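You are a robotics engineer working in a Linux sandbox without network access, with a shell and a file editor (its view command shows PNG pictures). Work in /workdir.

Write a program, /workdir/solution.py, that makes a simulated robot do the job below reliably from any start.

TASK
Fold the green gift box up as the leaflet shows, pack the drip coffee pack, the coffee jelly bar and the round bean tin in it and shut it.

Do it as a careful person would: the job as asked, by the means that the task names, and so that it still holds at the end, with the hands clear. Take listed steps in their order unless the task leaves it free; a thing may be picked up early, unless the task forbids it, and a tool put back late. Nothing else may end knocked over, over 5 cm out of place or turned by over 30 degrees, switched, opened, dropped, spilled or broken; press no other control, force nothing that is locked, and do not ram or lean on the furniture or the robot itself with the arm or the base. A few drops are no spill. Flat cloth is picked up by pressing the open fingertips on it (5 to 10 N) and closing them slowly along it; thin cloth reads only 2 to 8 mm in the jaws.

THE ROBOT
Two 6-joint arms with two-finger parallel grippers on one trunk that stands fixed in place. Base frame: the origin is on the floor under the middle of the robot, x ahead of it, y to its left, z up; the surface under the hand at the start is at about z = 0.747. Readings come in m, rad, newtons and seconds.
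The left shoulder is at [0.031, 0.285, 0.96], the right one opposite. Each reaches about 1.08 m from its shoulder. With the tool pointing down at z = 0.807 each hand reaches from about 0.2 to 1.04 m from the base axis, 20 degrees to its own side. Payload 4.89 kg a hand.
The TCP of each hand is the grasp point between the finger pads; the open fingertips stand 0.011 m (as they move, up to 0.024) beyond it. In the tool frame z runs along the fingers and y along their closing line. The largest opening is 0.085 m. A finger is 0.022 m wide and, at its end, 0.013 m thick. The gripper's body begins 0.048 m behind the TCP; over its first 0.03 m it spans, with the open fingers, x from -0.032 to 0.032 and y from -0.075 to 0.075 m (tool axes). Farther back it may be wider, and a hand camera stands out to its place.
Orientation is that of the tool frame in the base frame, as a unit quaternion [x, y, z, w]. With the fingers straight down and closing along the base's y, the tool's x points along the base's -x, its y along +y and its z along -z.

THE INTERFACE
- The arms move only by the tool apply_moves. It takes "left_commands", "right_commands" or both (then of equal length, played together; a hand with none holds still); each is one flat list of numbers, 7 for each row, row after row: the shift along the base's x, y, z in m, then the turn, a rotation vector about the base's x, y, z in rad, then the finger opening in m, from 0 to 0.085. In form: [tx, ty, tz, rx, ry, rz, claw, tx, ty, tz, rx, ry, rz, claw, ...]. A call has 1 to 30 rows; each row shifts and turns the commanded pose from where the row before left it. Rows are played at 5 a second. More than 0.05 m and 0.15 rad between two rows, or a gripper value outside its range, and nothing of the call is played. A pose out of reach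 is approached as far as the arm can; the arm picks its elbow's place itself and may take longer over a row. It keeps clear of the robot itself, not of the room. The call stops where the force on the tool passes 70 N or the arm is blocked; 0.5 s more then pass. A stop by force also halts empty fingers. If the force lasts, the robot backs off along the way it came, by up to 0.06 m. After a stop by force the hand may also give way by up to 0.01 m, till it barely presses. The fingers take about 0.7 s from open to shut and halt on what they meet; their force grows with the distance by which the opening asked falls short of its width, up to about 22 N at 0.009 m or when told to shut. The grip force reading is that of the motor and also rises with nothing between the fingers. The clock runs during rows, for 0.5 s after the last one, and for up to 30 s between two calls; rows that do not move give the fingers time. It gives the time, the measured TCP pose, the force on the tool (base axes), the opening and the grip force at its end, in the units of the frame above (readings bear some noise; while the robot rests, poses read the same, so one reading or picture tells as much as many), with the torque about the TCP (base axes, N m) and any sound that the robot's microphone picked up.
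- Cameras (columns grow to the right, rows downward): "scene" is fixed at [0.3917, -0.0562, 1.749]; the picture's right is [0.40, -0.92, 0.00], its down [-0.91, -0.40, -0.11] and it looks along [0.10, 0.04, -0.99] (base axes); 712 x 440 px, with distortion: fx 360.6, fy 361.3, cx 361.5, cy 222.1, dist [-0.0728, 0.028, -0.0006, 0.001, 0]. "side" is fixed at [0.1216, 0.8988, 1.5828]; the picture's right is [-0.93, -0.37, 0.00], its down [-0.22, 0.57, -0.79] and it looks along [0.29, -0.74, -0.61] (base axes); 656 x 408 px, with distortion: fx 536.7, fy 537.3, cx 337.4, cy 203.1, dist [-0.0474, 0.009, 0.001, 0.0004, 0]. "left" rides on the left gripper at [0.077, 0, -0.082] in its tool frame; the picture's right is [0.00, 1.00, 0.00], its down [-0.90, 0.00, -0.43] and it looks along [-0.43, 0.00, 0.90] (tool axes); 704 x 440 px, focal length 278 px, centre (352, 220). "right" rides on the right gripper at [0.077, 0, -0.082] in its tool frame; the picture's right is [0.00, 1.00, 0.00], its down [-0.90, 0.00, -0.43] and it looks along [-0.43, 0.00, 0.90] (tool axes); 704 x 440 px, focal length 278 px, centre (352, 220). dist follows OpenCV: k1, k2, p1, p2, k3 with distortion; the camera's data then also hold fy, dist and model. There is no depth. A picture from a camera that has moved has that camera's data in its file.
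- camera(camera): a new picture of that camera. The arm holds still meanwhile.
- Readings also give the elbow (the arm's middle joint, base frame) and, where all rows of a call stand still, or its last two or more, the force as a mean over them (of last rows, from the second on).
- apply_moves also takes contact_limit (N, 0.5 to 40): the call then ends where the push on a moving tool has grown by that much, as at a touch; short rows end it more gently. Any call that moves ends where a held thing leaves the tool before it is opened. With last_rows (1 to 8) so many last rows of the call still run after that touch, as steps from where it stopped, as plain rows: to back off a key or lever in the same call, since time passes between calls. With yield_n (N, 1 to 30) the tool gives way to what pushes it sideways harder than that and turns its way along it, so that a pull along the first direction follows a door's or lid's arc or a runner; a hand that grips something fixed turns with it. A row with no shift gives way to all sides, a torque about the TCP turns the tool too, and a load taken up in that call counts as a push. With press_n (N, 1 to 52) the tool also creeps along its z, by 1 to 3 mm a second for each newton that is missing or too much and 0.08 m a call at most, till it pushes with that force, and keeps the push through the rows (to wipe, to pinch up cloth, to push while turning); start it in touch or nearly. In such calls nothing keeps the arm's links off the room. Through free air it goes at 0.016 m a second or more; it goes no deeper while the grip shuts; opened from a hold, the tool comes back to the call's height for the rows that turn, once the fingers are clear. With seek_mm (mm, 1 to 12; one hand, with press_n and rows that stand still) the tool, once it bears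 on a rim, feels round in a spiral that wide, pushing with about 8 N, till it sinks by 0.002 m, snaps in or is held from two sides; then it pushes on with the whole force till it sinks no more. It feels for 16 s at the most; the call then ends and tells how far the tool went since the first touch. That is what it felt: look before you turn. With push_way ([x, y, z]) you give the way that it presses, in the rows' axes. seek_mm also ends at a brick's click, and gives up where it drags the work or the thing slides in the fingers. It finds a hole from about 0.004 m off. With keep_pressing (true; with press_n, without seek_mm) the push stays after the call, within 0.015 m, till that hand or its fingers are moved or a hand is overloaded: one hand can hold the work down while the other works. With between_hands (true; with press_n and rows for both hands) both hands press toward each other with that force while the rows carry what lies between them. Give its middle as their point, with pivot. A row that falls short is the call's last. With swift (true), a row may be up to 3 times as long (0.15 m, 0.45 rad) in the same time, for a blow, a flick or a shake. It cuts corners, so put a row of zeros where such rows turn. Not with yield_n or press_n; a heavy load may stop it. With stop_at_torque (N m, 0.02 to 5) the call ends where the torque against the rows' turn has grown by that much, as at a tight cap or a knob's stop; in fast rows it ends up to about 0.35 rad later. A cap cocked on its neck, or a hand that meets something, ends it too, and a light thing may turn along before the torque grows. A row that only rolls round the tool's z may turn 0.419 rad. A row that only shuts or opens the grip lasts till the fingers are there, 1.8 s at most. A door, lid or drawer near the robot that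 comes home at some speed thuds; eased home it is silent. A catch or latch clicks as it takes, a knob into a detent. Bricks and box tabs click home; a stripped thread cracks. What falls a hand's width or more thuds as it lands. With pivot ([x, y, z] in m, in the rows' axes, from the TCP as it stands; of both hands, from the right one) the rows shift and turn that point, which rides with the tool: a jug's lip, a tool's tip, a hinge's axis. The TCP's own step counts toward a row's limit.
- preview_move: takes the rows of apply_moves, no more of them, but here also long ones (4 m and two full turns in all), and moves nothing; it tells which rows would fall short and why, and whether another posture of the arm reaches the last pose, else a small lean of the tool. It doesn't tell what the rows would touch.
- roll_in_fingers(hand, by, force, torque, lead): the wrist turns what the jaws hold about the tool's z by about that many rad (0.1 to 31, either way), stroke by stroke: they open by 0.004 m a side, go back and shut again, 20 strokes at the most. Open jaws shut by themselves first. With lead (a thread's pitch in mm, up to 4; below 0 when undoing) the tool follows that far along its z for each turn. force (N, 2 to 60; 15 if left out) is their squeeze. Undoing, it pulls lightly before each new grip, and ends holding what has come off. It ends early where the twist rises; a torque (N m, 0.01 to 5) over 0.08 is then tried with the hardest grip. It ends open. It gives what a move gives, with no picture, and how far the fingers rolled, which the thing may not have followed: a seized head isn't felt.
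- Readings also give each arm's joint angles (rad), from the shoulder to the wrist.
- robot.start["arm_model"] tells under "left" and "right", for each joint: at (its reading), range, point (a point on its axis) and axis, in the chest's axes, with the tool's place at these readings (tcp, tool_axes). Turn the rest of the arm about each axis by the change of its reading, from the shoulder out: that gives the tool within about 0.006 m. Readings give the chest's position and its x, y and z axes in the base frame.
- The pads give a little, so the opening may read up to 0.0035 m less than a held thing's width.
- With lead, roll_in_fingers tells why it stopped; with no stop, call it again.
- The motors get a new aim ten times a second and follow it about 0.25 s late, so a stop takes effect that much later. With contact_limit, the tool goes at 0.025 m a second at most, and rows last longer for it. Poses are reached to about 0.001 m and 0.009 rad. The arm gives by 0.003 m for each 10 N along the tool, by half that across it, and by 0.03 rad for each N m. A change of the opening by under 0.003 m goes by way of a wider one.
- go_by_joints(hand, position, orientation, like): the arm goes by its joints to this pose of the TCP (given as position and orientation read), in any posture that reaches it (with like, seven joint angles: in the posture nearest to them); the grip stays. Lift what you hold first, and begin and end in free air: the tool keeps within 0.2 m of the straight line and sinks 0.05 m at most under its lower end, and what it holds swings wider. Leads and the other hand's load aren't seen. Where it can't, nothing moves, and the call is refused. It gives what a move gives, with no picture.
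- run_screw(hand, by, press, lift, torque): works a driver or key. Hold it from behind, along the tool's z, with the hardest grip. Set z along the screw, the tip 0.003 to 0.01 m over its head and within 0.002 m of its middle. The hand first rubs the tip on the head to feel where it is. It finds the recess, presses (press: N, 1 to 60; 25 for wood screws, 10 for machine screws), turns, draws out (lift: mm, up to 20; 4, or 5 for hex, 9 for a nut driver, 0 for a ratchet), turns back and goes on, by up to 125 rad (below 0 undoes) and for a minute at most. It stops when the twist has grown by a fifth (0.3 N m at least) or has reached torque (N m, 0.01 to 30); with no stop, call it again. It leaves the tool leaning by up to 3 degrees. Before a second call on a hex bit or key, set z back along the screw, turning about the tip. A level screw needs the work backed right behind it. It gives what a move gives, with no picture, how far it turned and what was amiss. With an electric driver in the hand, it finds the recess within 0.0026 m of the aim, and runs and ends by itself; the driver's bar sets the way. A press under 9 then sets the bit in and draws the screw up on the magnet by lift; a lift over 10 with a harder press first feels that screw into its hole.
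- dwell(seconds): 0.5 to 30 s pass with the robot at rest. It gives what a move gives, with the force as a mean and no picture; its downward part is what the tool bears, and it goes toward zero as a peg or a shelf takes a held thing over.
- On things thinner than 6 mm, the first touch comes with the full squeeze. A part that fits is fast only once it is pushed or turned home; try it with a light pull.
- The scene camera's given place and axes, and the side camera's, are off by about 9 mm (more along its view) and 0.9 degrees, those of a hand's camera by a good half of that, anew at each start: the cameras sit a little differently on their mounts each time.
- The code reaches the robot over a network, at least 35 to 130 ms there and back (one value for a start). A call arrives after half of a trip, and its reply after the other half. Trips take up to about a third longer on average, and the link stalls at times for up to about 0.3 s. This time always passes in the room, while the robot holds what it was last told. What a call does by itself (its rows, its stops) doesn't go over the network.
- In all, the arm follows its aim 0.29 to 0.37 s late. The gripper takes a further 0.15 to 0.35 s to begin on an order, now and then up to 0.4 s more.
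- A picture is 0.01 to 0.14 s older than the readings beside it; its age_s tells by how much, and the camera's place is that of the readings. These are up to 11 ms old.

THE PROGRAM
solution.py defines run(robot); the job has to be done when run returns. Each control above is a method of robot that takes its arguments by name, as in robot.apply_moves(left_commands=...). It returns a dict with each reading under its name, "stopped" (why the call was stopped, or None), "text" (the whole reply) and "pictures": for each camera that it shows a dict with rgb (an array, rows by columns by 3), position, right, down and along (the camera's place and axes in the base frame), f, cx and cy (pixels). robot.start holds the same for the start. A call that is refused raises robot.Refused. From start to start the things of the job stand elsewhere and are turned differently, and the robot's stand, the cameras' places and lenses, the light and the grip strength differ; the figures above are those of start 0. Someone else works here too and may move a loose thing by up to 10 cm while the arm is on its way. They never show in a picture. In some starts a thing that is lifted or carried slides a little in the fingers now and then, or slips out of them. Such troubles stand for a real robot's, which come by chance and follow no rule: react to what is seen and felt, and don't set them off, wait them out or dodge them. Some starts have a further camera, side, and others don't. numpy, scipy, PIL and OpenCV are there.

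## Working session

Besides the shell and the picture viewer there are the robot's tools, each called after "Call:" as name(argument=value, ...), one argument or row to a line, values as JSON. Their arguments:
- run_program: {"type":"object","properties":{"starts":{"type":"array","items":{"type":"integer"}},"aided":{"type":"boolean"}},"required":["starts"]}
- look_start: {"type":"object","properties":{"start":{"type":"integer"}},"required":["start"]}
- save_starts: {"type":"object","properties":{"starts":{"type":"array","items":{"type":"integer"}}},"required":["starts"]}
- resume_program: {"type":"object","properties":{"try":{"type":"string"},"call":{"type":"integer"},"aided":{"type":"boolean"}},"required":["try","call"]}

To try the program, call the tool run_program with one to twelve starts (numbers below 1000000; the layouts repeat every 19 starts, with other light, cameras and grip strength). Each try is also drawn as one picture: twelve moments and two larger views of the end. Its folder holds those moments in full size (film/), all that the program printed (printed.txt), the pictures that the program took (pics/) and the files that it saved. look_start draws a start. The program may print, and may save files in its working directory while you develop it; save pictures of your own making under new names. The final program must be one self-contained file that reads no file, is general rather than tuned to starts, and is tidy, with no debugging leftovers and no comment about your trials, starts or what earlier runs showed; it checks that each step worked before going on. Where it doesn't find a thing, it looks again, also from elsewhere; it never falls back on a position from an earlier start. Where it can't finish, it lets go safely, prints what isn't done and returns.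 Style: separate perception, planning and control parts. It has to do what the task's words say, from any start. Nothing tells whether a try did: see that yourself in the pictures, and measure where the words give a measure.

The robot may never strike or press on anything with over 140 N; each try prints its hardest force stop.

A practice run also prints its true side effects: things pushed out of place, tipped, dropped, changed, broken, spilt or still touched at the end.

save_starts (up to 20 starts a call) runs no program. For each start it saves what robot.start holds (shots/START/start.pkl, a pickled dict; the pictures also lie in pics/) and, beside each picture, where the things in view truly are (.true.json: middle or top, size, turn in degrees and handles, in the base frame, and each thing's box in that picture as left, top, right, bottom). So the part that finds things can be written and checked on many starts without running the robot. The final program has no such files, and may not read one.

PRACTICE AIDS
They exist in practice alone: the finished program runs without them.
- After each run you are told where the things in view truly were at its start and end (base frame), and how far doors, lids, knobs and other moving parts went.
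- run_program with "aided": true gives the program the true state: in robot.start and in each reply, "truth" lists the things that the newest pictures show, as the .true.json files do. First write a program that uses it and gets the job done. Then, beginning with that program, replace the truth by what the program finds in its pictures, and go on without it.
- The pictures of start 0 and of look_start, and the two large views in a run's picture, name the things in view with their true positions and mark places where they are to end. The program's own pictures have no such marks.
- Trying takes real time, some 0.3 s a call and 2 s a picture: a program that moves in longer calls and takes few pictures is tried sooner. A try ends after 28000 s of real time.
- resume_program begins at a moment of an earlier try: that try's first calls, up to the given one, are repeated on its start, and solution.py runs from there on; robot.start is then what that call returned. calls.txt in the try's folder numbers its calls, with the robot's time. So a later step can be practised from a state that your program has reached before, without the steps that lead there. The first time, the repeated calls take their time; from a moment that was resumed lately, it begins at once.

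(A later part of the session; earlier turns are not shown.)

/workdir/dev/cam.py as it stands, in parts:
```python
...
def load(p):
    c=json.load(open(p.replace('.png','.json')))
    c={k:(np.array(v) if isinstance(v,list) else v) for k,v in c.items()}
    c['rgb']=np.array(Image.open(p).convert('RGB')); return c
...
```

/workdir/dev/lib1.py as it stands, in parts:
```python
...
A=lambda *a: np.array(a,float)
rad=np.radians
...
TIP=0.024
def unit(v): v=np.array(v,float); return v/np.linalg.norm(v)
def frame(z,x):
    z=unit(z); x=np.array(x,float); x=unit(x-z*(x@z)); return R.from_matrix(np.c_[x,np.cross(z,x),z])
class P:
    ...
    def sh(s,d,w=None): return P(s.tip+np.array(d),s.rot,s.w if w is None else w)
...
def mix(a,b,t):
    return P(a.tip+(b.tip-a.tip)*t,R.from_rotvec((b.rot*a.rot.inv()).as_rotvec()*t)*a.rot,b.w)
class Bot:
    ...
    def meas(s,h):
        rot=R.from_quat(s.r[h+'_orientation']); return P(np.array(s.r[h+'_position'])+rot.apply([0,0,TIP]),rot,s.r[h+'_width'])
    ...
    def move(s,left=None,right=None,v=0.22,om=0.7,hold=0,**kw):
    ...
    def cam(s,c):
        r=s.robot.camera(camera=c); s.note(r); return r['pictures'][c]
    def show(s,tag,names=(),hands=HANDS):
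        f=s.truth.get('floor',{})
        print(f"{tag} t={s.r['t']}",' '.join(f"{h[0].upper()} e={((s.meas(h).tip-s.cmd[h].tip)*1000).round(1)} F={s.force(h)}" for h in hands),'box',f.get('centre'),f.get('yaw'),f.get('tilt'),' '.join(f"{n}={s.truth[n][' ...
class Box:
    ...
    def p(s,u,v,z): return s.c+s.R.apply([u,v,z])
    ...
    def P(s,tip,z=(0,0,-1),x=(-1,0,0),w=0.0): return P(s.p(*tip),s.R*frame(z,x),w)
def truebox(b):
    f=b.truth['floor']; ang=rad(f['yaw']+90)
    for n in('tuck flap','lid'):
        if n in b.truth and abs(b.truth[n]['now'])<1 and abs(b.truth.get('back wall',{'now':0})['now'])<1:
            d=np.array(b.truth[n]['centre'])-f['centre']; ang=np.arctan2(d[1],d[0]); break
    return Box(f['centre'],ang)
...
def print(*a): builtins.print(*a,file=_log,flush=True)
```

View /workdir/start0/pics/000_scene.png

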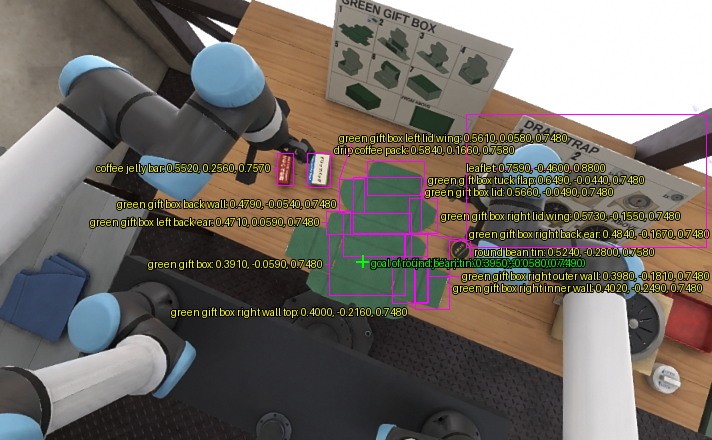

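View /workdir/dev/ortho.png

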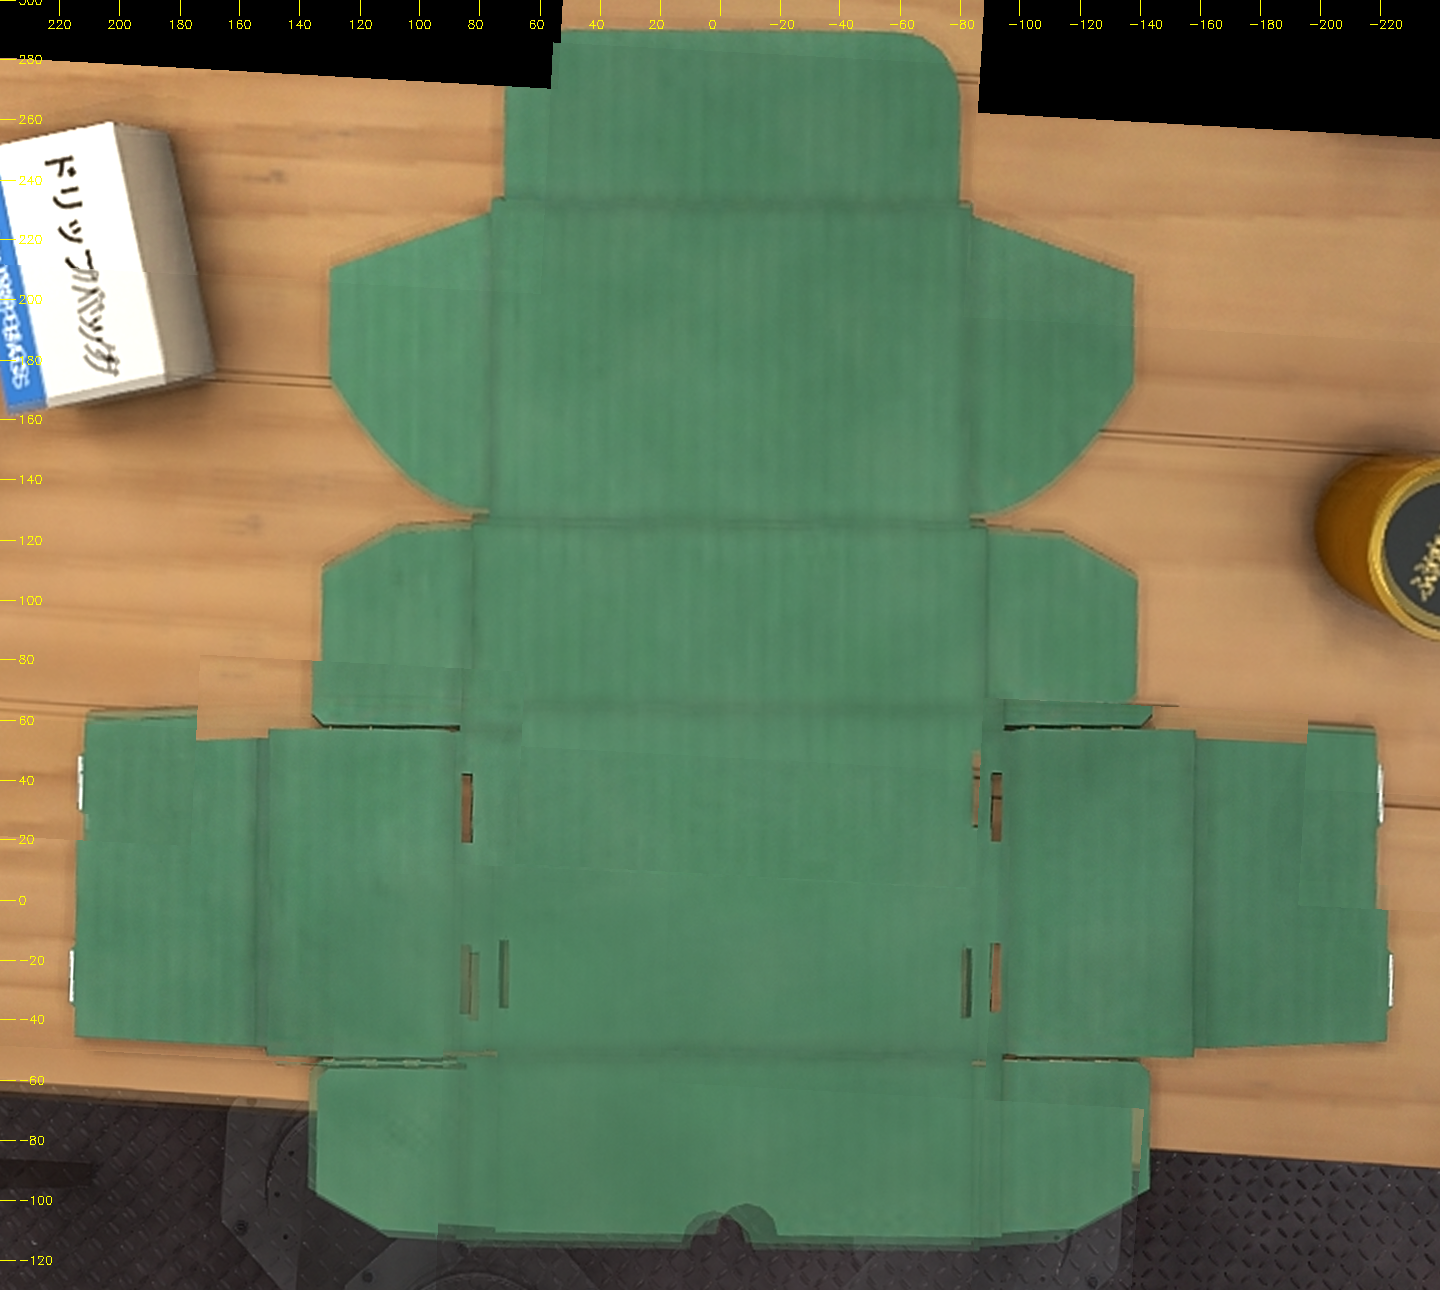

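```bash
cd /workdir && cat dev/sum.py dev/mont.py dev/cam.py dev/last.sh && python3 dev/sum.py | cut -c1-220 | head -60; python3 -c "
import json
d=json.load(open('shots/0/pics/000_scene.true.json'))
print(json.dumps(d)[:3500])"
```

```text
import json,pickle,numpy as np,os
from PIL import Image
ims=[]
for s in range(19):
    th={}
    for c in ['scene','left','right','side']:
        p=f'shots/{s}/pics/000_{c}.true.json'
        if os.path.exists(p):
            for t in json.load(open(p))['things']: th[t['name']]=t
    st=pickle.load(open(f'shots/{s}/start.pkl','rb'))
    b=th['green gift box']
    print(s,'box',b['centre'],b['size'],b['yaw'],'in',th['green gift box inside']['size'],'side' in st['pictures'],'chest',st['chest position'])
    print('    ',' | '.join(f"{n[:12]} {t['centre']} {t['size']} {t['yaw']}" for n,t in th.items() if 'gift box' not in n))
    ims.append(st['pictures']['scene']['rgb'])
print([i.shape for i in ims])
for k in range(0,19,6):
    W=Image.new('RGB',(712*2,440*3))
    for j,i in enumerate(ims[k:k+6]): W.paste(Image.fromarray(i),((j%2)*712,(j//2)*440))
    W.save(f'dev/scenes{k//6}.png')
import sys
from PIL import Image
def mont(files,out,cols=2,scale=1.0):
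    ims=[Image.open(f).convert('RGB') if isinstance(f,str) else f for f in files]
    ims=[i.resize((int(i.width*scale),int(i.height*scale)),Image.LANCZOS) for i in ims]
    w=max(i.width for i in ims);h=max(i.height for i in ims)
    W=Image.new('RGB',(w*cols,h*((len(ims)+cols-1)//cols)))
    for j,i in enumerate(ims): W.paste(i,((j%cols)*w,(j//cols)*h))
    W.save(out)
if __name__=='__main__':
    mont(sys.argv[4:],sys.argv[1],int(sys.argv[2]),float(sys.argv[3]))
import json,numpy as np,cv2
from PIL import Image
def load(p):
    c=json.load(open(p.replace('.png','.json')))
    c={k:(np.array(v) if isinstance(v,list) else v) for k,v in c.items()}
    c['rgb']=np.array(Image.open(p).convert('RGB')); return c
def ray(c,u,v):
    return c['right']*(u-c['cx'])/c['f']+c['down']*(v-c['cy'])/c.get('fy',c['f'])+c['along']
def onz(c,u,v,z=0.747):
    d=ray(c,u,v); return c['position']+d*(z-c['position'][2])/d[2]
#!/bin/bash
d=$(ls -d /workdir/runs/*/ | sort | tail -${1:-1} | head -1); echo $d; cat $d/log.txt; cat $d/printed.txt | tail -15
0 box [0.391, -0.059, 0.748] [0.181, 0.112, 0.002] -87.0 in [0.142, 0.086] True chest [0.0003, -0.0002, 0.9601]
     drip coffee  [0.584, 0.166, 0.758] [0.085, 0.052, 0.022] -165.0 | coffee jelly [0.552, 0.256, 0.757] [0.09, 0.032, 0.02] 16.0 | round bean t [0.524, -0.28, 0.758] [0.055, 0.055, 0.022] -25.0 | leaflet [0.759, -0.46,
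1 box [0.687, -0.023, 0.748] [0.181, 0.112, 0.002] -108.0 in [0.142, 0.086] True chest [0.0001, 0.0001, 0.9601]
     drip coffee  [0.653, 0.31, 0.758] [0.085, 0.052, 0.022] 94.0 | coffee jelly [0.779, 0.296, 0.757] [0.09, 0.032, 0.02] -14.0 | round bean t [0.582, -0.368, 0.758] [0.055, 0.055, 0.022] -103.0
2 box [0.577, 0.059, 0.748] [0.181, 0.112, 0.002] -86.0 in [0.142, 0.086] True chest [-0.0003, 0.0001, 0.9601]
     drip coffee  [0.732, 0.291, 0.758] [0.085, 0.052, 0.022] 34.0 | coffee jelly [0.576, 0.313, 0.758] [0.09, 0.032, 0.02] 148.0 | round bean t [0.675, -0.263, 0.758] [0.055, 0.055, 0.022] 147.0
3 box [0.642, 0.098, 0.748] [0.181, 0.112, 0.002] -72.0 in [0.142, 0.086] True chest [-0.0001, 0.0001, 0.96]
     drip coffee  [0.875, 0.339, 0.758] [0.085, 0.052, 0.022] 31.0 | coffee jelly [0.854, 0.203, 0.759] [0.09, 0.032, 0.02] 39.0 | round bean t [0.691, -0.2, 0.758] [0.055, 0.055, 0.022] 104.0
4 box [0.591, 0.075, 0.748] [0.181, 0.112, 0.002] -53.0 in [0.142, 0.086] True chest [-0.0001, -0.0001, 0.9601]
     drip coffee  [0.657, 0.33, 0.759] [0.085, 0.052, 0.022] -118.0 | coffee jelly [0.762, 0.303, 0.759] [0.09, 0.032, 0.02] -56.0 | round bean t [0.691, -0.338, 0.758] [0.055, 0.055, 0.022] 154.0 | leaflet [0.909, -0.41
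5 box [0.719, 0.025, 0.748] [0.181, 0.112, 0.002] 125.0 in [0.142, 0.086] True chest [0.0001, 0.0001, 0.9599]
     drip coffee  [0.633, 0.453, 0.758] [0.085, 0.052, 0.022] 66.0 | coffee jelly [0.96, 0.32, 0.757] [0.09, 0.032, 0.02] -126.0 | round bean t [0.655, -0.379, 0.758] [0.055, 0.055, 0.022] 170.0
6 box [0.684, 0.066, 0.748] [0.181, 0.112, 0.002] -46.0 in [0.142, 0.086] True chest [-0.0, 0.0001, 0.9599]
     drip coffee  [0.8, 0.398, 0.758] [0.085, 0.052, 0.022] -82.0 | coffee jelly [0.888, 0.399, 0.757] [0.09, 0.032, 0.02] -110.0 | round bean t [0.766, -0.199, 0.758] [0.055, 0.055, 0.022] 126.0
7 box [0.696, 0.031, 0.748] [0.181, 0.112, 0.002] -69.0 in [0.142, 0.086] True chest [0.0, -0.0, 0.96]
     drip coffee  [0.672, 0.372, 0.758] [0.085, 0.052, 0.022] 31.0 | coffee jelly [0.81, 0.257, 0.757] [0.09, 0.032, 0.02] 35.0 | round bean t [0.635, -0.395, 0.758] [0.055, 0.055, 0.022] -12.0
8 box [0.707, 0.159, 0.748] [0.181, 0.112, 0.002] -61.0 in [0.142, 0.086] True chest [0.0001, 0.0001, 0.9598]
     drip coffee  [0.71, 0.468, 0.758] [0.085, 0.052, 0.022] -36.0 | coffee jelly [0.882, 0.33, 0.759] [0.09, 0.032, 0.02] -61.0 | round bean t [0.702, -0.23, 0.758] [0.055, 0.055, 0.022] -28.0
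9 box [0.751, -0.028, 0.748] [0.181, 0.112, 0.002] -83.0 in [0.142, 0.086] True chest [0.0, 0.0, 0.9599]
     drip coffee  [0.823, 0.254, 0.758] [0.085, 0.052, 0.022] -75.0 | coffee jelly [0.685, 0.322, 0.757] [0.09, 0.032, 0.02] 58.0 | round bean t [0.788, -0.318, 0.758] [0.055, 0.055, 0.022] 115.0
10 box [0.677, -0.052, 0.748] [0.181, 0.112, 0.002] -98.0 in [0.142, 0.086] True chest [0.0001, 0.0002, 0.9601]
     drip coffee  [0.665, 0.262, 0.758] [0.085, 0.052, 0.022] 97.0 | coffee jelly [0.722, 0.346, 0.757] [0.09, 0.032, 0.02] -180.0 | round bean t [0.62, -0.37, 0.758] [0.055, 0.055, 0.022] -73.0
11 box [0.502, 0.049, 0.748] [0.181, 0.112, 0.002] -98.0 in [0.142, 0.086] True chest [-0.0001, -0.0, 0.9598]
     drip coffee  [0.675, 0.519, 0.758] [0.085, 0.052, 0.022] 150.0 | coffee jelly [0.648, 0.375, 0.757] [0.09, 0.032, 0.02] -29.0 | round bean t [0.498, -0.275, 0.758] [0.055, 0.055, 0.022] -62.0
12 box [0.662, 0.08, 0.748] [0.181, 0.112, 0.002] -96.0 in [0.142, 0.086] True chest [0.0002, 0.0001, 0.9601]
     drip coffee  [0.75, 0.351, 0.758] [0.085, 0.052, 0.022] -55.0 | coffee jelly [0.854, 0.253, 0.757] [0.09, 0.032, 0.02] 98.0 | round bean t [0.706, -0.396, 0.758] [0.055, 0.055, 0.022] 154.0
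13 box [0.715, 0.079, 0.748] [0.181, 0.112, 0.002] -129.0 in [0.142, 0.086] True chest [0.0002, 0.0001, 0.9599]
     drip coffee  [0.646, 0.267, 0.758] [0.085, 0.052, 0.022] -55.0 | coffee jelly [0.861, 0.333, 0.757] [0.09, 0.032, 0.02] -118.0 | round bean t [0.728, -0.373, 0.758] [0.055, 0.055, 0.022] -95.0
14 box [0.748, -0.01, 0.748] [0.181, 0.112, 0.002] -36.0 in [0.142, 0.086] True chest [-0.0002, 0.0001, 0.9601]
     drip coffee  [0.669, 0.207, 0.758] [0.085, 0.052, 0.022] 22.0 | coffee jelly [0.822, 0.326, 0.757] [0.09, 0.032, 0.02] -119.0 | round bean t [0.707, -0.296, 0.758] [0.055, 0.055, 0.022] -104.0
15 box [0.583, 0.046, 0.748] [0.181, 0.112, 0.002] -78.0 in [0.142, 0.086] True chest [0.0, 0.0001, 0.96]
     drip coffee  [0.548, 0.461, 0.758] [0.085, 0.052, 0.022] -125.0 | coffee jelly [0.465, 0.262, 0.757] [0.09, 0.032, 0.02] -102.0 | round bean t [0.531, -0.242, 0.758] [0.055, 0.055, 0.022] 24.0
16 box [0.596, 0.024, 0.748] [0.181, 0.112, 0.002] -112.0 in [0.142, 0.086] True chest [-0.0001, -0.0001, 0.9601]
     drip coffee  [0.554, 0.315, 0.758] [0.085, 0.052, 0.022] -90.0 | coffee jelly [0.682, 0.266, 0.758] [0.09, 0.032, 0.02] -71.0 | round bean t [0.526, -0.252, 0.758] [0.055, 0.055, 0.022] -167.0
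17 box [0.613, 0.08, 0.748] [0.181, 0.112, 0.002] -75.0 in [0.142, 0.086] True chest [-0.0002, -0.0002, 0.9599]
     drip coffee  [0.589, 0.318, 0.76] [0.085, 0.052, 0.022] -12.0 | coffee jelly [0.783, 0.147, 0.759] [0.09, 0.032, 0.02] -175.0 | round bean t [0.597, -0.225, 0.758] [0.055, 0.055, 0.022] 21.0
18 box [0.549, 0.042, 0.748] [0.181, 0.112, 0.002] -149.0 in [0.142, 0.086] True chest [-0.0, -0.0, 0.9601]
     drip coffee  [0.638, 0.279, 0.758] [0.085, 0.052, 0.022] 162.0 | coffee jelly [0.491, 0.367, 0.757] [0.09, 0.032, 0.02] 136.0 | round bean t [0.6, -0.309, 0.758] [0.055, 0.055, 0.022] 116.0
[(440, 712, 3), (440, 712, 3), (440, 712, 3), (440, 712, 3), (440, 712, 3), (440, 712, 3), (440, 712, 3), (440, 712, 3), (440, 712, 3), (440, 712, 3), (440, 712, 3), (440, 712, 3), (440, 712, 3), (440, 712, 3), (440, 712
{"time_s": 0.0, "things": [{"name": "green gift box", "centre": [0.391, -0.059, 0.748], "size": [0.181, 0.112, 0.002], "yaw": -87.0, "tilt": 0, "foot_top_z": [0.747, 0.749], "box": [329, 234, 405, 295]}, {"name": "drip coffee pack", "centre": [0.584, 0.166, 0.758], "size": [0.085, 0.052, 0.022], "yaw": -165.0, "tilt": 0, "foot_top_z": [0.747, 0.769], "box": [307, 153, 330, 187]}, {"name": "green gift box inside", "top": [0.395, -0.058, 0.749], "size": [0.142, 0.086], "yaw": -87.0}, {"name": "coffee jelly bar", "centre": [0.552, 0.256, 0.757], "size": [0.09, 0.032, 0.02], "yaw": 16.0, "tilt": 0, "foot_top_z": [0.747, 0.767], "box": [277, 153, 293, 185]}, {"name": "round bean tin", "centre": [0.524, -0.28, 0.758], "size": [0.055, 0.055, 0.022], "yaw": -25.0, "tilt": 0, "foot_top_z": [0.747, 0.769], "box": [449, 240, 470, 261]}, {"name": "green gift box right lid wing", "centre": [0.573, -0.155, 0.748], "handles": [[0.586, -0.178, 0.748]], "moves": "turns",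 "axis": [-1.0, -0.06, 0.0], "pivot": [0.57, -0.131, 0.748], "now": 0.0, "shut_open": [90.0, 0.0], "box": [409, 198, 437, 233]}, {"name": "green gift box right back ear", "centre": [0.484, -0.167, 0.748], "handles": [[0.481, -0.186, 0.748]], "moves": "turns", "axis": [-1.0, -0.06, 0.0], "pivot": [0.485, -0.142, 0.748], "now": 0.0, "shut_open": [90.0, 0.0], "box": [404, 234, 427, 261]}, {"name": "green gift box lid", "centre": [0.566, -0.049, 0.748], "moves": "turns", "axis": [0.06, -1.0, 0.0], "pivot": [0.511, -0.052, 0.748], "now": -0.0, "shut_open": [90.0, 0.0], "box": [353, 177, 421, 233]}, {"name": "green gift box tuck flap", "centre": [0.649, -0.044, 0.748], "handles": [[0.671, -0.043, 0.748]], "moves": "turns", "axis": [0.06, -1.0, 0.0], "pivot": [0.621, -0.045, 0.748], "now": -0.0, "shut_open": [90.0, 0.0], "box": [367, 161, 424, 195]}, {"name": "green gift box right wall top", "centre": [0.4, -0.216, 0.748], "moves": "turns", "axis": [-1.0, -0.06, 0.0], "pivot": [0.4, -0.213, 0.748], "now": 0.0, "shut_open": [90.0, 0.0], "box": [414, 264, 428, 302]}, {"name": "green gift box right inner wall", "centre": [0.402, -0.249, 0.748], "handles": [[0.404, -0.273, 0.748]], "moves": "turns", "axis": [-1.0, -0.06, 0.0], "pivot": [0.401, -0.218, 0.748], "now": 0.0, "shut_open": [90.0, 0.0], "box": [415, 265, 449, 309]}, {"name": "green gift box right outer wall", "centre": [0.398, -0.181, 0.748], "moves": "turns", "axis": [-1.0, -0.06, 0.0], "pivot": [0.397, -0.149, 0.748], "now": -0.0, "shut_open": [90.0, 0.0], "box": [392, 256, 427, 303]}, {"name": "green gift box back wall", "centre": [0.479, -0.054, 0.748], "moves": "turns", "axis": [0.06, -1.0, 0.0], "pivot": [0.447, -0.055, 0.748], "now": -0.0, "shut_open": [90.0, 0.0], "box": [343, 213, 411, 256]}, {"name": "leaflet",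 "centre": [0.759, -0.46, 0.88], "size": [0.42, 0.193, 0.265], "yaw": -90.0, "tilt": 0, "foot_top_z": [0.747, 1.012], "box": [466, 114, 706, 247]}, {"name": "green gift box left lid wing", "centre": [0.561, 0.058, 0.748], "handles": [[0.57, 0.082, 0.748]], "moves": "turns", "axis": [1.0, 0.06, 0.0], "pivot": [0.56, 0.034, 0.748], "now": 0.0, "shut_open": [90.0, 0.0], "box": [339, 179, 364, 213]}, {"name": "green gift box left back ear", "centre": [0.471, 0.059, 0.748], "handles": [[0.466, 0.078, 0.748]], "moves": "turns", "axis": [1.0, 0.06, 0.0], "pivot": [0.475, 0.035, 0.748], "now": 0.0, "shut_open": [90.0, 0.0], "box": [326, 211, 350, 234]}]}
```

View /workdir/dev/scenes0.png

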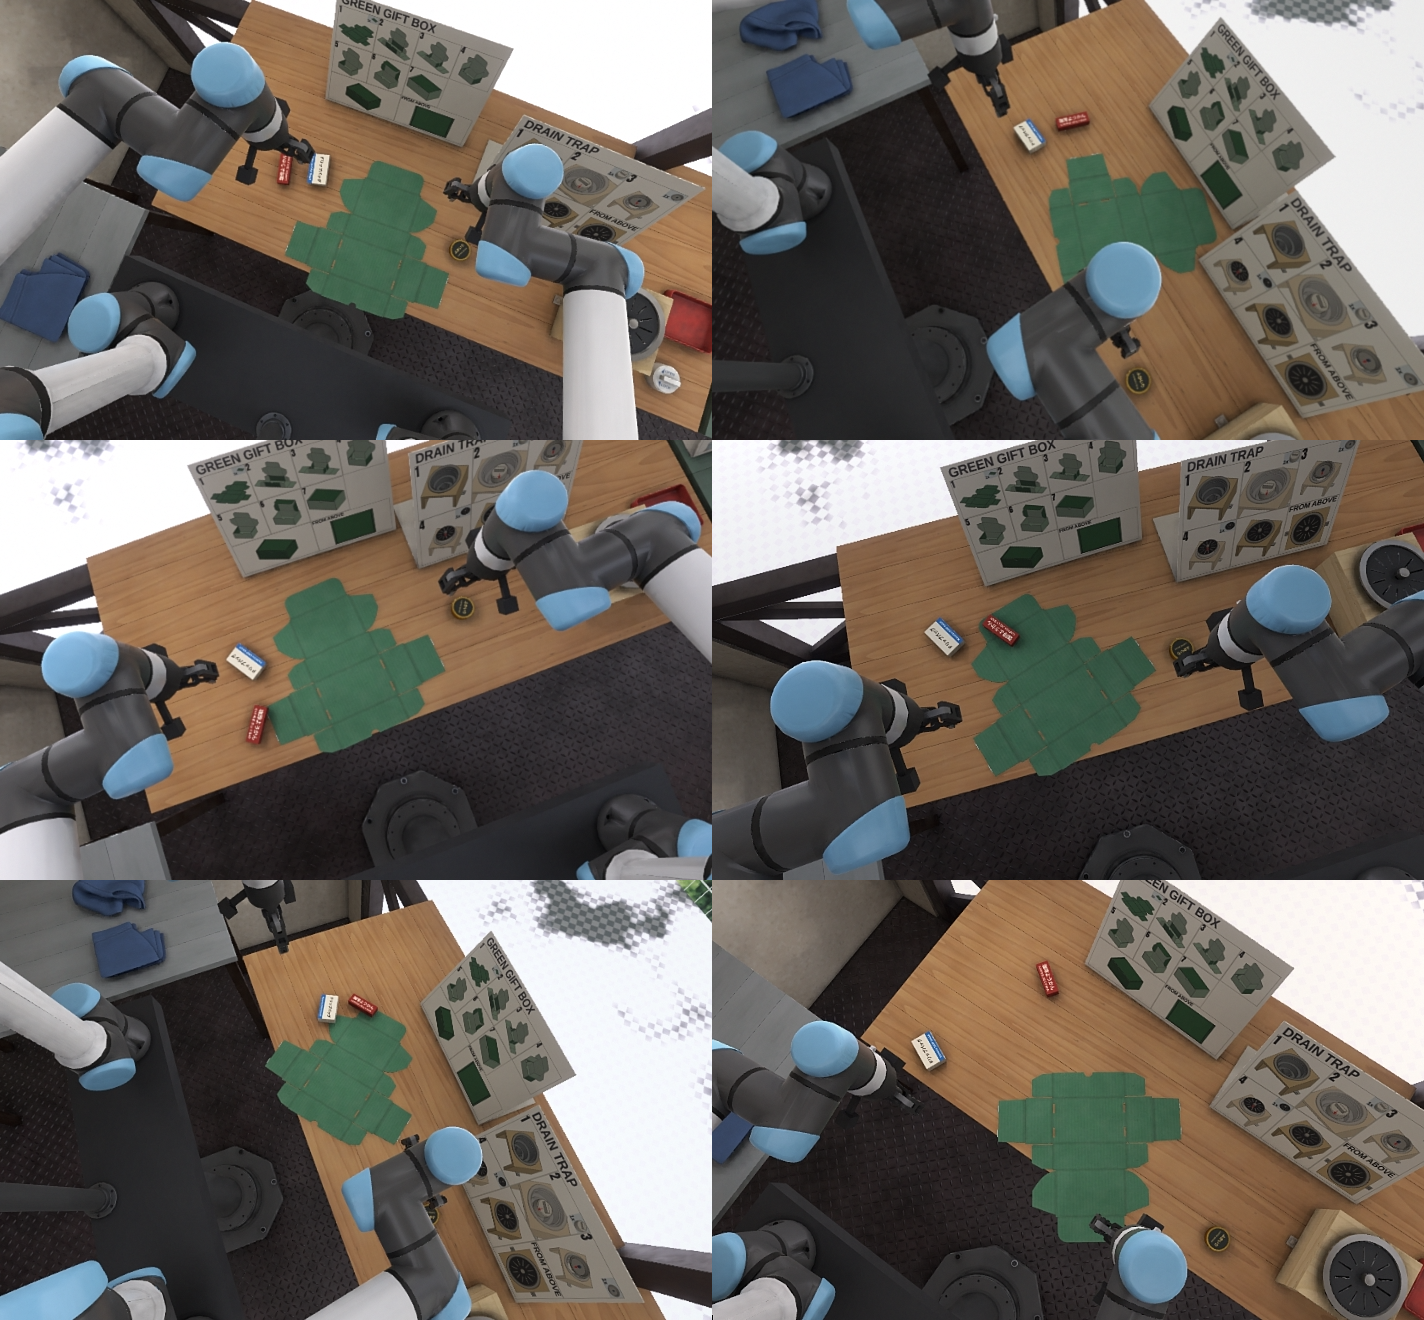

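View /workdir/dev/scenes1.png

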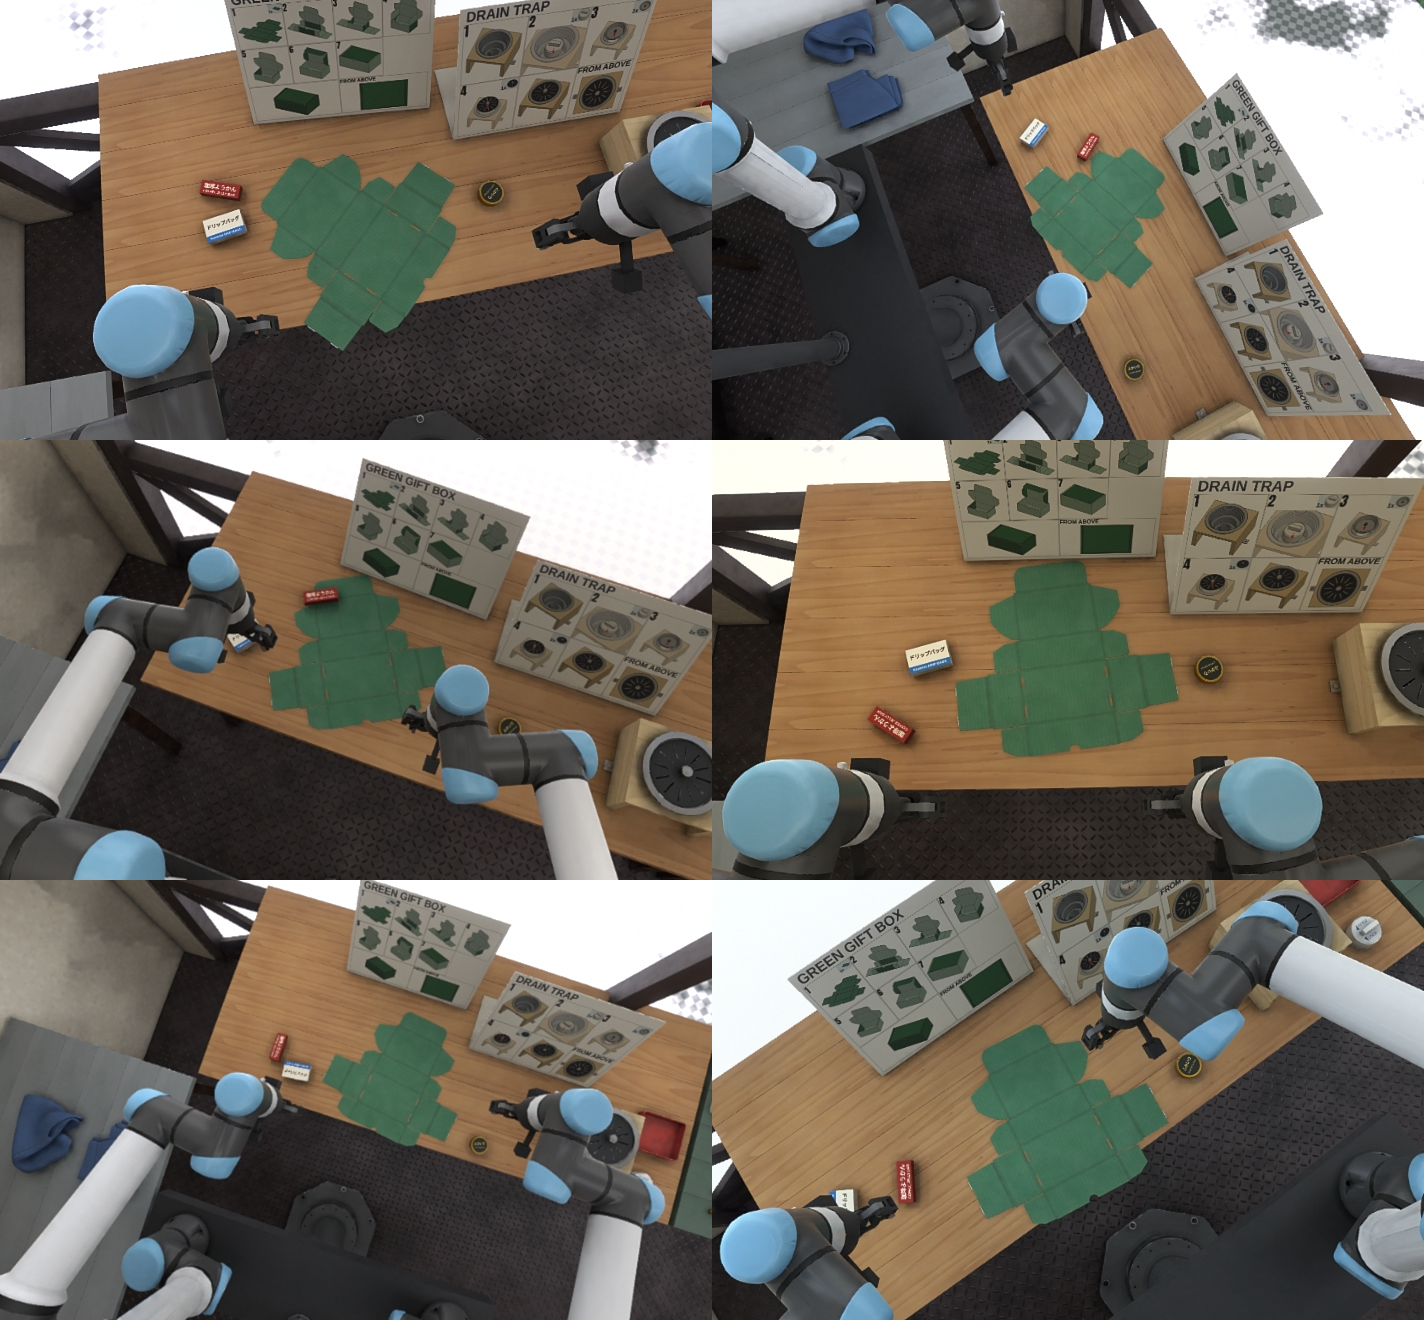

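```bash
cd /workdir && ls runs/002_start0/pics runs/003_start0/pics | head -60; cat runs/002_start0/calls.txt | head -30
```

```text
runs/002_start0/pics:
000_left.json
000_left.png
000_right.json
000_right.png
000_scene.json
000_scene.png
000_side.json
000_side.png
003_left.json
003_left.png
006_left.json
006_left.png
008_left.json
008_left.png
010_left.json
010_left.png
013_left.json
013_left.png
015_left.json
015_left.png
017_left.json
017_left.png

runs/003_start0/pics:
000_left.json
000_left.png
000_right.json
000_right.png
000_scene.json
000_scene.png
000_side.json
000_side.png
003_left.json
003_left.png
006_left.json
006_left.png
008_left.json
008_left.png
010_left.json
010_left.png
012_left.json
012_left.png
015_left.json
015_left.png
017_left.json
017_left.png
019_left.json
019_left.png
023_left.json
023_left.png
025_left.json
025_left.png
027_left.json
027_left.png
030_left.json
030_left.png
032_left.json
032_left.png
034_left.json
1 2.1 s apply_moves
2 3.9 s apply_moves
3 4.0 s camera
4 5.5 s apply_moves
5 5.6 s camera
6 7.5 s apply_moves
7 7.6 s camera
8 9.4 s apply_moves
9 9.6 s camera
10 11.2 s apply_moves
11 11.3 s camera
12 13.8 s apply_moves
13 13.9 s camera
14 15.5 s apply_moves
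15 15.7 s camera
```

```bash
cd /workdir && python3 dev/mont.py dev/m.png 2 1.0 runs/002_start0/pics/003_left.png runs/002_start0/pics/006_left.png runs/002_start0/pics/008_left.png runs/002_start0/pics/010_left.png
```

```text
(no output)
```

View /workdir/dev/m.png

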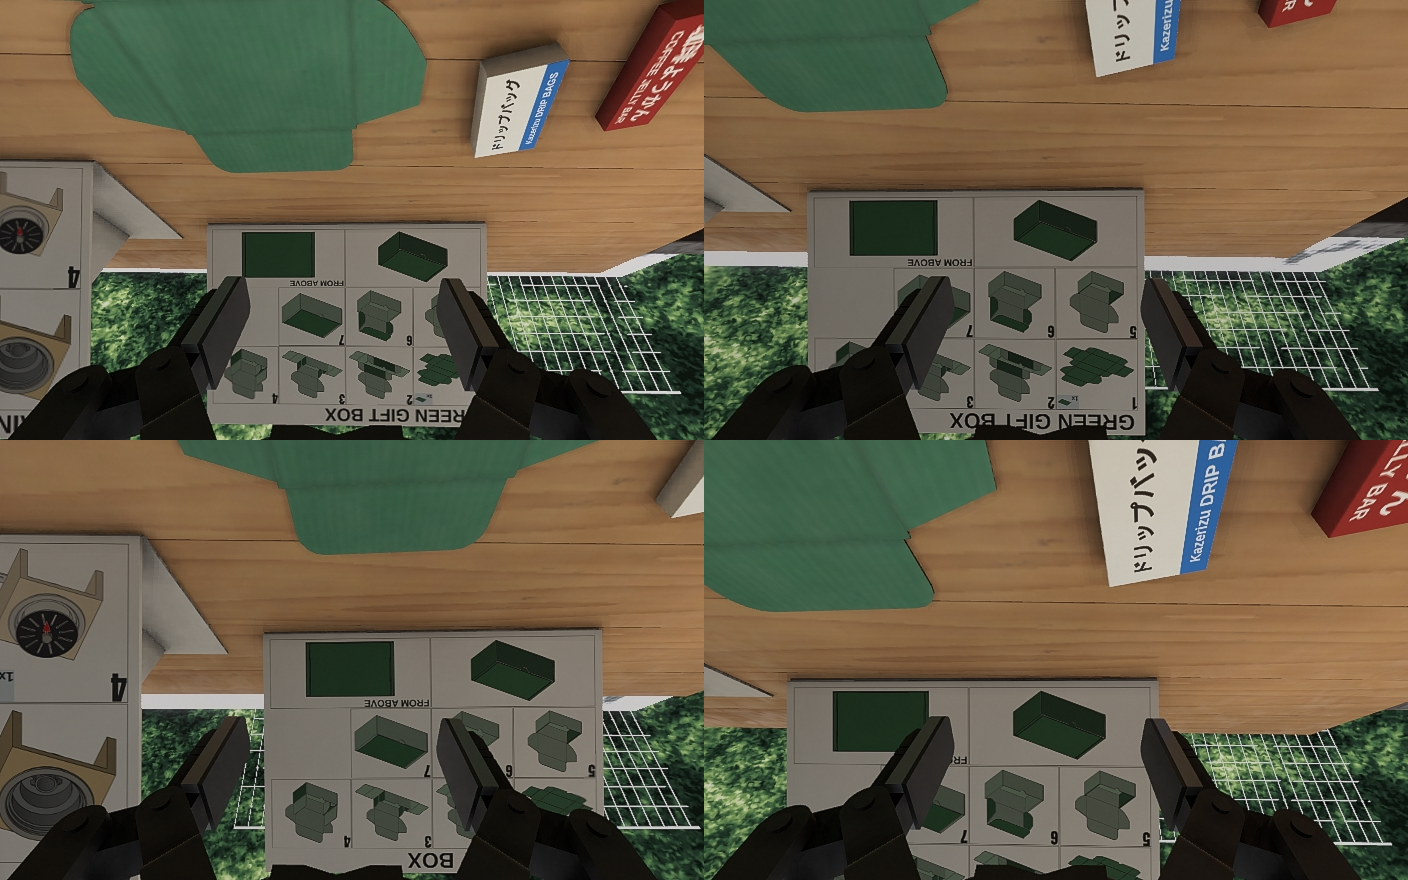

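```bash
cd /workdir
cat > dev/lib2.py <<'EOF'
exec(open('/workdir/dev/lib1.py').read())
deg=np.degrees
def ext(w): return float(np.interp(w,[0,0.02,0.04,0.06,0.085],[0.024,0.024,0.0225,0.019,0.011]))
def Rv(ax,d): return R.from_rotvec(unit(ax)*rad(d))
U,V,Z=A(1,0,0),A(0,1,0),A(0,0,1)
SG={'left':1,'right':-1}; OTHER={'left':'right','right':'left'}
def pad(B,pt,rot,w,side=None):
    """pose with the inner bottom edge of the finger on side (box dir) at pt (box coords); rot in box frame"""
    r=B.R*rot; p=B.p(*pt)
    if side is not None:
        y=r.apply([0,1,0]); p=p-y*np.sign(y@B.d(*side))*w/2
    return P(p+r.apply([0,0,TIP-ext(w)]),r,w)
def hold(b,B,h,pt,rot,f=15,w=0.0):
    H=pad(B,pt,rot,w)
    b.move(**{h:[H.sh([0,0,0.1]),H.sh([0,0,0.002])]})
    b.move(**{h:b.cmd[h]},hold=7,press_n=f,push_way=[0,0,-1],keep_pressing=True)
def snap(b,*c):
    for x in c: b.cam(x)
def loc(B,p): return B.R.inv().apply(p-B.c)
EOF
cat > solution.py <<'EOF'
exec(open('/workdir/dev/lib2.py').read())
N=['front wall','back wall','lid']
def run(robot):
    b=Bot(robot); B=truebox(b)
    h='right'; o='left'; s=SG[h]
    v0=s*0.035
    down=frame((0,0,-1),(0,s,0))
    b.move(right=pad(B,(-0.125,v0-0.1,0.2),down,0.045))
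    hold(b,B,o,(0.03,v0,0.0015+0.005),Rv(V,15)*Rv(U,s*25)*frame((0,0,-1),(-1,0,0)).inv().inv())
    b.show('held',N)
    rot=Rv(V,-3.5)*down; w=0.045; L=0.062
    b.move(right=[pad(B,(-0.056-L-0.004,v0,0.06),rot,w,-U),pad(B,(-0.056-L-0.004,v0,0.003),rot,w,-U)])
    b.move(right=b.cmd[h],hold=6,press_n=4); b.show('down',N); print(loc(B,b.meas(h).tip))
    st=b.cmd[h].sh([0,0,-0.0007])
    b.move(right=st,hold=6,press_n=7,push_way=list(B.d(1,0,0))); b.show('edge',N); print(loc(B,b.meas(h).tip))
    st=b.cmd[h]
    arc=[st]*3+[st.sh(B.d(L*(1-np.cos(t)),0,L*np.sin(t))) for t in rad(np.r_[2,4,7,np.arange(10,56,5)])]
    b.move(right=arc,press_n=7,push_way=list(B.d(1,0,0))); b.show('lift',N); print(loc(B,b.meas(h).tip))
    b.move(right=[pad(B,(-0.056-0.012,v0,0.04),down,w,-U),pad(B,(-0.056-0.002,v0,0.03),down,w,-U)],v=0.06); b.show('up',N)
    G=pad(B,(-0.056,v0,0.03),down,0.0)
    b.move(right=[mix(b.cmd[h],G,0.5).sh([0,0,0],0.02),G],v=0.03,hold=3); b.show('pinch',N); print(b.r['right_width'])
    b.move(left=b.cmd[o].sh([0,0,0.1]))
    hold(b,B,o,(0.2,0.06,0.0015+0.006),Rv(V,10)*Rv(U,s*45)*frame((0,0,-1),(-1,0,0)))
    def flip(phi,psi):
        f=rad(phi); r=0.112+0.002*min(1,phi/30)
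        c=A(0.056-r*np.cos(f),v0,r*np.sin(f)+0.00075); rr=Rv(V,phi+psi-90)
        return pad(B,c+rr.apply([0,0,0.03-0.00075]),rr*down,0.0)
    for ph in ((10,20,30,45),(60,75,90),(105,120),(133,)):
        b.move(right=[flip(p,max(90-p,0)) for p in ph],v=0.1); snap(b,'scene'); b.show(f'flip {ph[-1]}',N)
    b.move(right=[flip(p,0) for p in (120,105,90)]+[flip(75,15)],v=0.1); b.show('back',N)
    b.move(left=b.cmd[o].sh(B.d(0,0.15,0.1)))
    b.move(right=[flip(p,90-p) for p in (60,45,30,15,0)],v=0.1); snap(b,'scene'); b.show('back',N)
    b.move(right=b.cmd[h].sh([0,0,0],0.05),hold=2)
    b.move(right=b.cmd[h].sh([-0.02,0,0.1])); snap(b,'scene'); b.show('free',N)
EOF
```

```text
(no output)
```

Call:
run_program(
  starts=[15],
  aided=true,
)

```text
start 15: the program ran to its end; ended at 44 s after 27 calls; force stops 0; side effects: none; picture: runs/015_start15/film.png
truly, at the start (base frame, m): green gift box middle [0.583, 0.046, 0.748], turned -78.0 degrees; drip coffee pack middle [0.548, 0.461, 0.758], turned -125.0 degrees; green gift box inside top [0.587, 0.047, 0.749], turned -78.0 degrees; coffee jelly bar middle [0.465, 0.262, 0.757], turned -102.0 degrees; round bean tin middle [0.531, -0.242, 0.758], turned 24.0 degrees; green gift box right front ear middle [0.521, -0.082, 0.748], turned to -0.0 degrees (shut 90.0, open 0.0); green gift box right outer wall middle [0.608, -0.074, 0.748], turned to -0.0 degrees (shut 90.0, open 0.0); green gift box right wall top middle [0.615, -0.108, 0.748], turned to 0.0 degrees (shut 90.0, open 0.0); green gift box right inner wall middle [0.622, -0.141, 0.748], turned to 0.0 degrees (shut 90.0, open 0.0); green gift box front wall middle [0.497, 0.028, 0.748], turned to 0.0 degrees (shut 90.0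, open 0.0); green gift box right back ear middle [0.691, -0.047, 0.748], turned to 0.0 degrees (shut 90.0, open 0.0); green gift box back wall middle [0.669, 0.064, 0.748], turned to -0.0 degrees (shut 90.0, open 0.0); green gift box left inner wall middle [0.544, 0.233, 0.748], turned to 0.0 degrees (shut 90.0, open 0.0); green gift box right lid wing middle [0.777, -0.023, 0.748], turned to 0.0 degrees (shut 90.0, open 0.0); green gift box left front ear middle [0.475, 0.14, 0.748], turned to -0.0 degrees (shut 90.0, open 0.0); green gift box left wall top middle [0.551, 0.2, 0.748], turned to 0.0 degrees (shut 90.0, open 0.0)
truly, at the end (base frame, m): green gift box middle [0.585, 0.05, 0.748], turned -78.0 degrees; drip coffee pack middle [0.548, 0.461, 0.758], turned -125.0 degrees; green gift box inside top [0.589, 0.051, 0.749], turned -78.0 degrees; coffee jelly bar middle [0.465, 0.262, 0.757], turned -102.0 degrees; round bean tin middle [0.531, -0.242, 0.758], turned 24.0 degrees; green gift box front wall middle [0.499, 0.032, 0.75], turned to 4.4 degrees (shut 90.0, open 0.0); green gift box left lid wing middle [0.734, 0.192, 0.748], turned to 0.1 degrees (shut 90.0, open 0.0); green gift box right front ear middle [0.524, -0.079, 0.75], turned to 0.0 degrees (shut 90.0, open 0.0); green gift box right outer wall middle [0.611, -0.07, 0.748], turned to 0.0 degrees (shut 90.0, open 0.0); green gift box left back ear middle [0.645, 0.179, 0.748], turned to 0.1 degrees (shut 90.0, open 0.0); green gift box right wall top middle [0.618, -0.103, 0.748], turned to -0.0 degrees (shut 90.0, open 0.0); green gift box left front ear middle [0.476, 0.143, 0.75], turned to -0.0 degrees (shut 90.0, open 0.0); green gift box back wall middle [0.671, 0.069, 0.748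], turned to -0.0 degrees (shut 90.0, open 0.0); green gift box right inner wall middle [0.625, -0.136, 0.748], turned to -0.0 degrees (shut 90.0, open 0.0); green gift box left outer wall middle [0.559, 0.171, 0.748], turned to 0.0 degrees (shut 90.0, open 0.0); green gift box left inner wall middle [0.544, 0.237, 0.748], turned to -0.0 degrees (shut 90.0, open 0.0)
truly, parts that move: green gift box right front ear turns from 90 (shut) to 0 (open) degrees: -0 at the start, -0 to -0 on the way, 0 at the end; green gift box right outer wall turns from 90 (shut) to 0 (open) degrees: -0 at the start, -0 to -0 on the way, 0 at the end; green gift box right wall top turns from 90 (shut) to 0 (open) degrees: 0 at the start, 0 to 0 on the way, -0 at the end; green gift box right inner wall turns from 90 (shut) to 0 (open) degrees: 0 at the start, 0 to 0 on the way, -0 at the end; green gift box front wall turns from 90 (shut) to 0 (open) degrees: 0 at the start, 0 to 4.4 on the way, 4.4 at the end; green gift box right back ear turns from 90 (shut) to 0 (open) degrees: 0 at the start, 0 to 0 on the way, 0 at the end; green gift box back wall turns from 90 (shut) to 0 (open) degrees: -0 at the start, -0.1 to -0 on the way, -0 at the end; green gift box left inner wall turns from 90 (shut) to 0 (open) degrees: 0 at the start, 0 to 0 on the way, -0 at the end
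```

```bash
cd /workdir && dev/last.sh
```

```text
/workdir/runs/015_start15/
held t=8.9 L e=[0. 0. 0.] F=[-3.7  0.7 15.2] R e=[ 0.1  0.  -0.3] F=[ 0.  -0.6  0.2] box [0.583, 0.046, 0.748] -78.0 0 front wall=-0.0 back wall=0.0 lid=-0.0
down t=12.8 L e=[0. 0. 0.] F=[-3.7  0.4 14.9] R e=[0. 0. 0.] F=[-0.1 -1.6  4.7] box [0.583, 0.046, 0.748] -78.0 0 front wall=-0.0 back wall=0.0 lid=-0.0
[-0.0998 -0.0355 -0.0008]
edge t=14.9 L e=[0. 0. 0.] F=[-4.4  0.3 14.8] R e=[0. 0. 0.] F=[-5.7 -1.   7.3] box [0.583, 0.046, 0.748] -78.0 0 front wall=-0.0 back wall=0.0 lid=-0.0
[-0.0964 -0.0355 -0.0009]
lift t=18.8 L e=[ 1.2  0.2 -0.2] F=[-0.9  0.1 13.8] R e=[0. 0. 0.] F=[ 0.  -0.3 -0.1] box [0.585, 0.046, 0.748] -78.0 0 front wall=4.3 back wall=0.0 lid=0.0
[-0.0663 -0.0356  0.0471]
up t=20.3 L e=[1.3 0.7 0. ] F=[ 5.6  1.  14.6] R e=[-2.2  1.5  3.3] F=[-12.8  -2.9   7.2] box [0.585, 0.046, 0.748] -78.0 0 front wall=4.3 back wall=0.0 lid=-0.0
pinch t=22.4 L e=[ 1.4  0.3 -0.3] F=[-0.4 -0.7 13.9] R e=[-0.2  0.5  0.8] F=[-0.1 -0.1  0.5] box [0.585, 0.046, 0.748] -78.0 0 front wall=4.3 back wall=0.0 lid=-0.0
0.0
flip 45 t=29.9 L e=[0. 0. 0.] F=[-2.4 -0.4 14.8] R e=[-0.1 -0.7  0.7] F=[-0.7 -0.6 -0.7] box [0.585, 0.046, 0.748] -78.0 0 front wall=4.3 back wall=-0.1 lid=0.0
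flip 90 t=31.9 L e=[ 0.   0.  -0.1] F=[-2.6  0.  14.7] R e=[-0.7 -0.2  1. ] F=[-0.2  0.1 -0.3] box [0.585, 0.046, 0.748] -78.0 0 front wall=4.3 back wall=-0.1 lid=0.0
   >> right hand out of reach, approached as far as the arm can: row 4 (row 4: the arm is stretched; short by 0.015 m and 0.087 rad)
flip 120 t=33.4 L e=[0. 0. 0.] F=[-1.6 -0.7 14.8] R e=[0. 0. 0.] F=[-0.2 -0.6  0. ] box [0.585, 0.046, 0.748] -78.0 0 front wall=4.3 back wall=-0.1 lid=0.0
   >> right hand out of reach, approached as far as the arm can: row 1 (row 1: joint 3 at its end (1 is at the shoulder); short by 0.017 m and 0.105 rad)
flip 133 t=34.4 L e=[ 0.  -0.1  0. ] F=[-1.8 -0.2 14.9] R e=[0. 0. 0.] F=[ 0.1 -0.3  0.5] box [0.585, 0.046, 0.748] -78.0 0 front wall=4.3 back wall=-0.1 lid=0.0
   >> right hand out of reach, approached as far as the arm can: row 1 (row 1: joint 3 at its end (1 is at the shoulder); short by 0.016 m and 0.087 rad)
back t=35.3 L e=[ 0.  0. -0.] F=[-2.7 -0.5 15.2] R e=[0. 0. 0.] F=[-0.5  0.4 -1. ] box [0.585, 0.046, 0.748] -78.0 0 front wall=4.3 back wall=-0.1 lid=0.0
back t=40.7 L e=[ 0.1 -0.5 -6.2] F=[0.6 0.4 0. ] R e=[ 0.6 -0.4 -0.3] F=[ 0.6 -0.4  0.2] box [0.585, 0.05, 0.748] -78.0 0 front wall=4.4 back wall=-0.0 lid=0.0
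free t=44.1 L e=[ 0.1 -0.6 -6.2] F=[ 0.7 -0.4 -0.8] R e=[ 0.1 -0.8 -2.2] F=[0.  0.  0.7] box [0.585, 0.05, 0.748] -78.0 0 front wall=4.4 back wall=-0.0 lid=0.0
```

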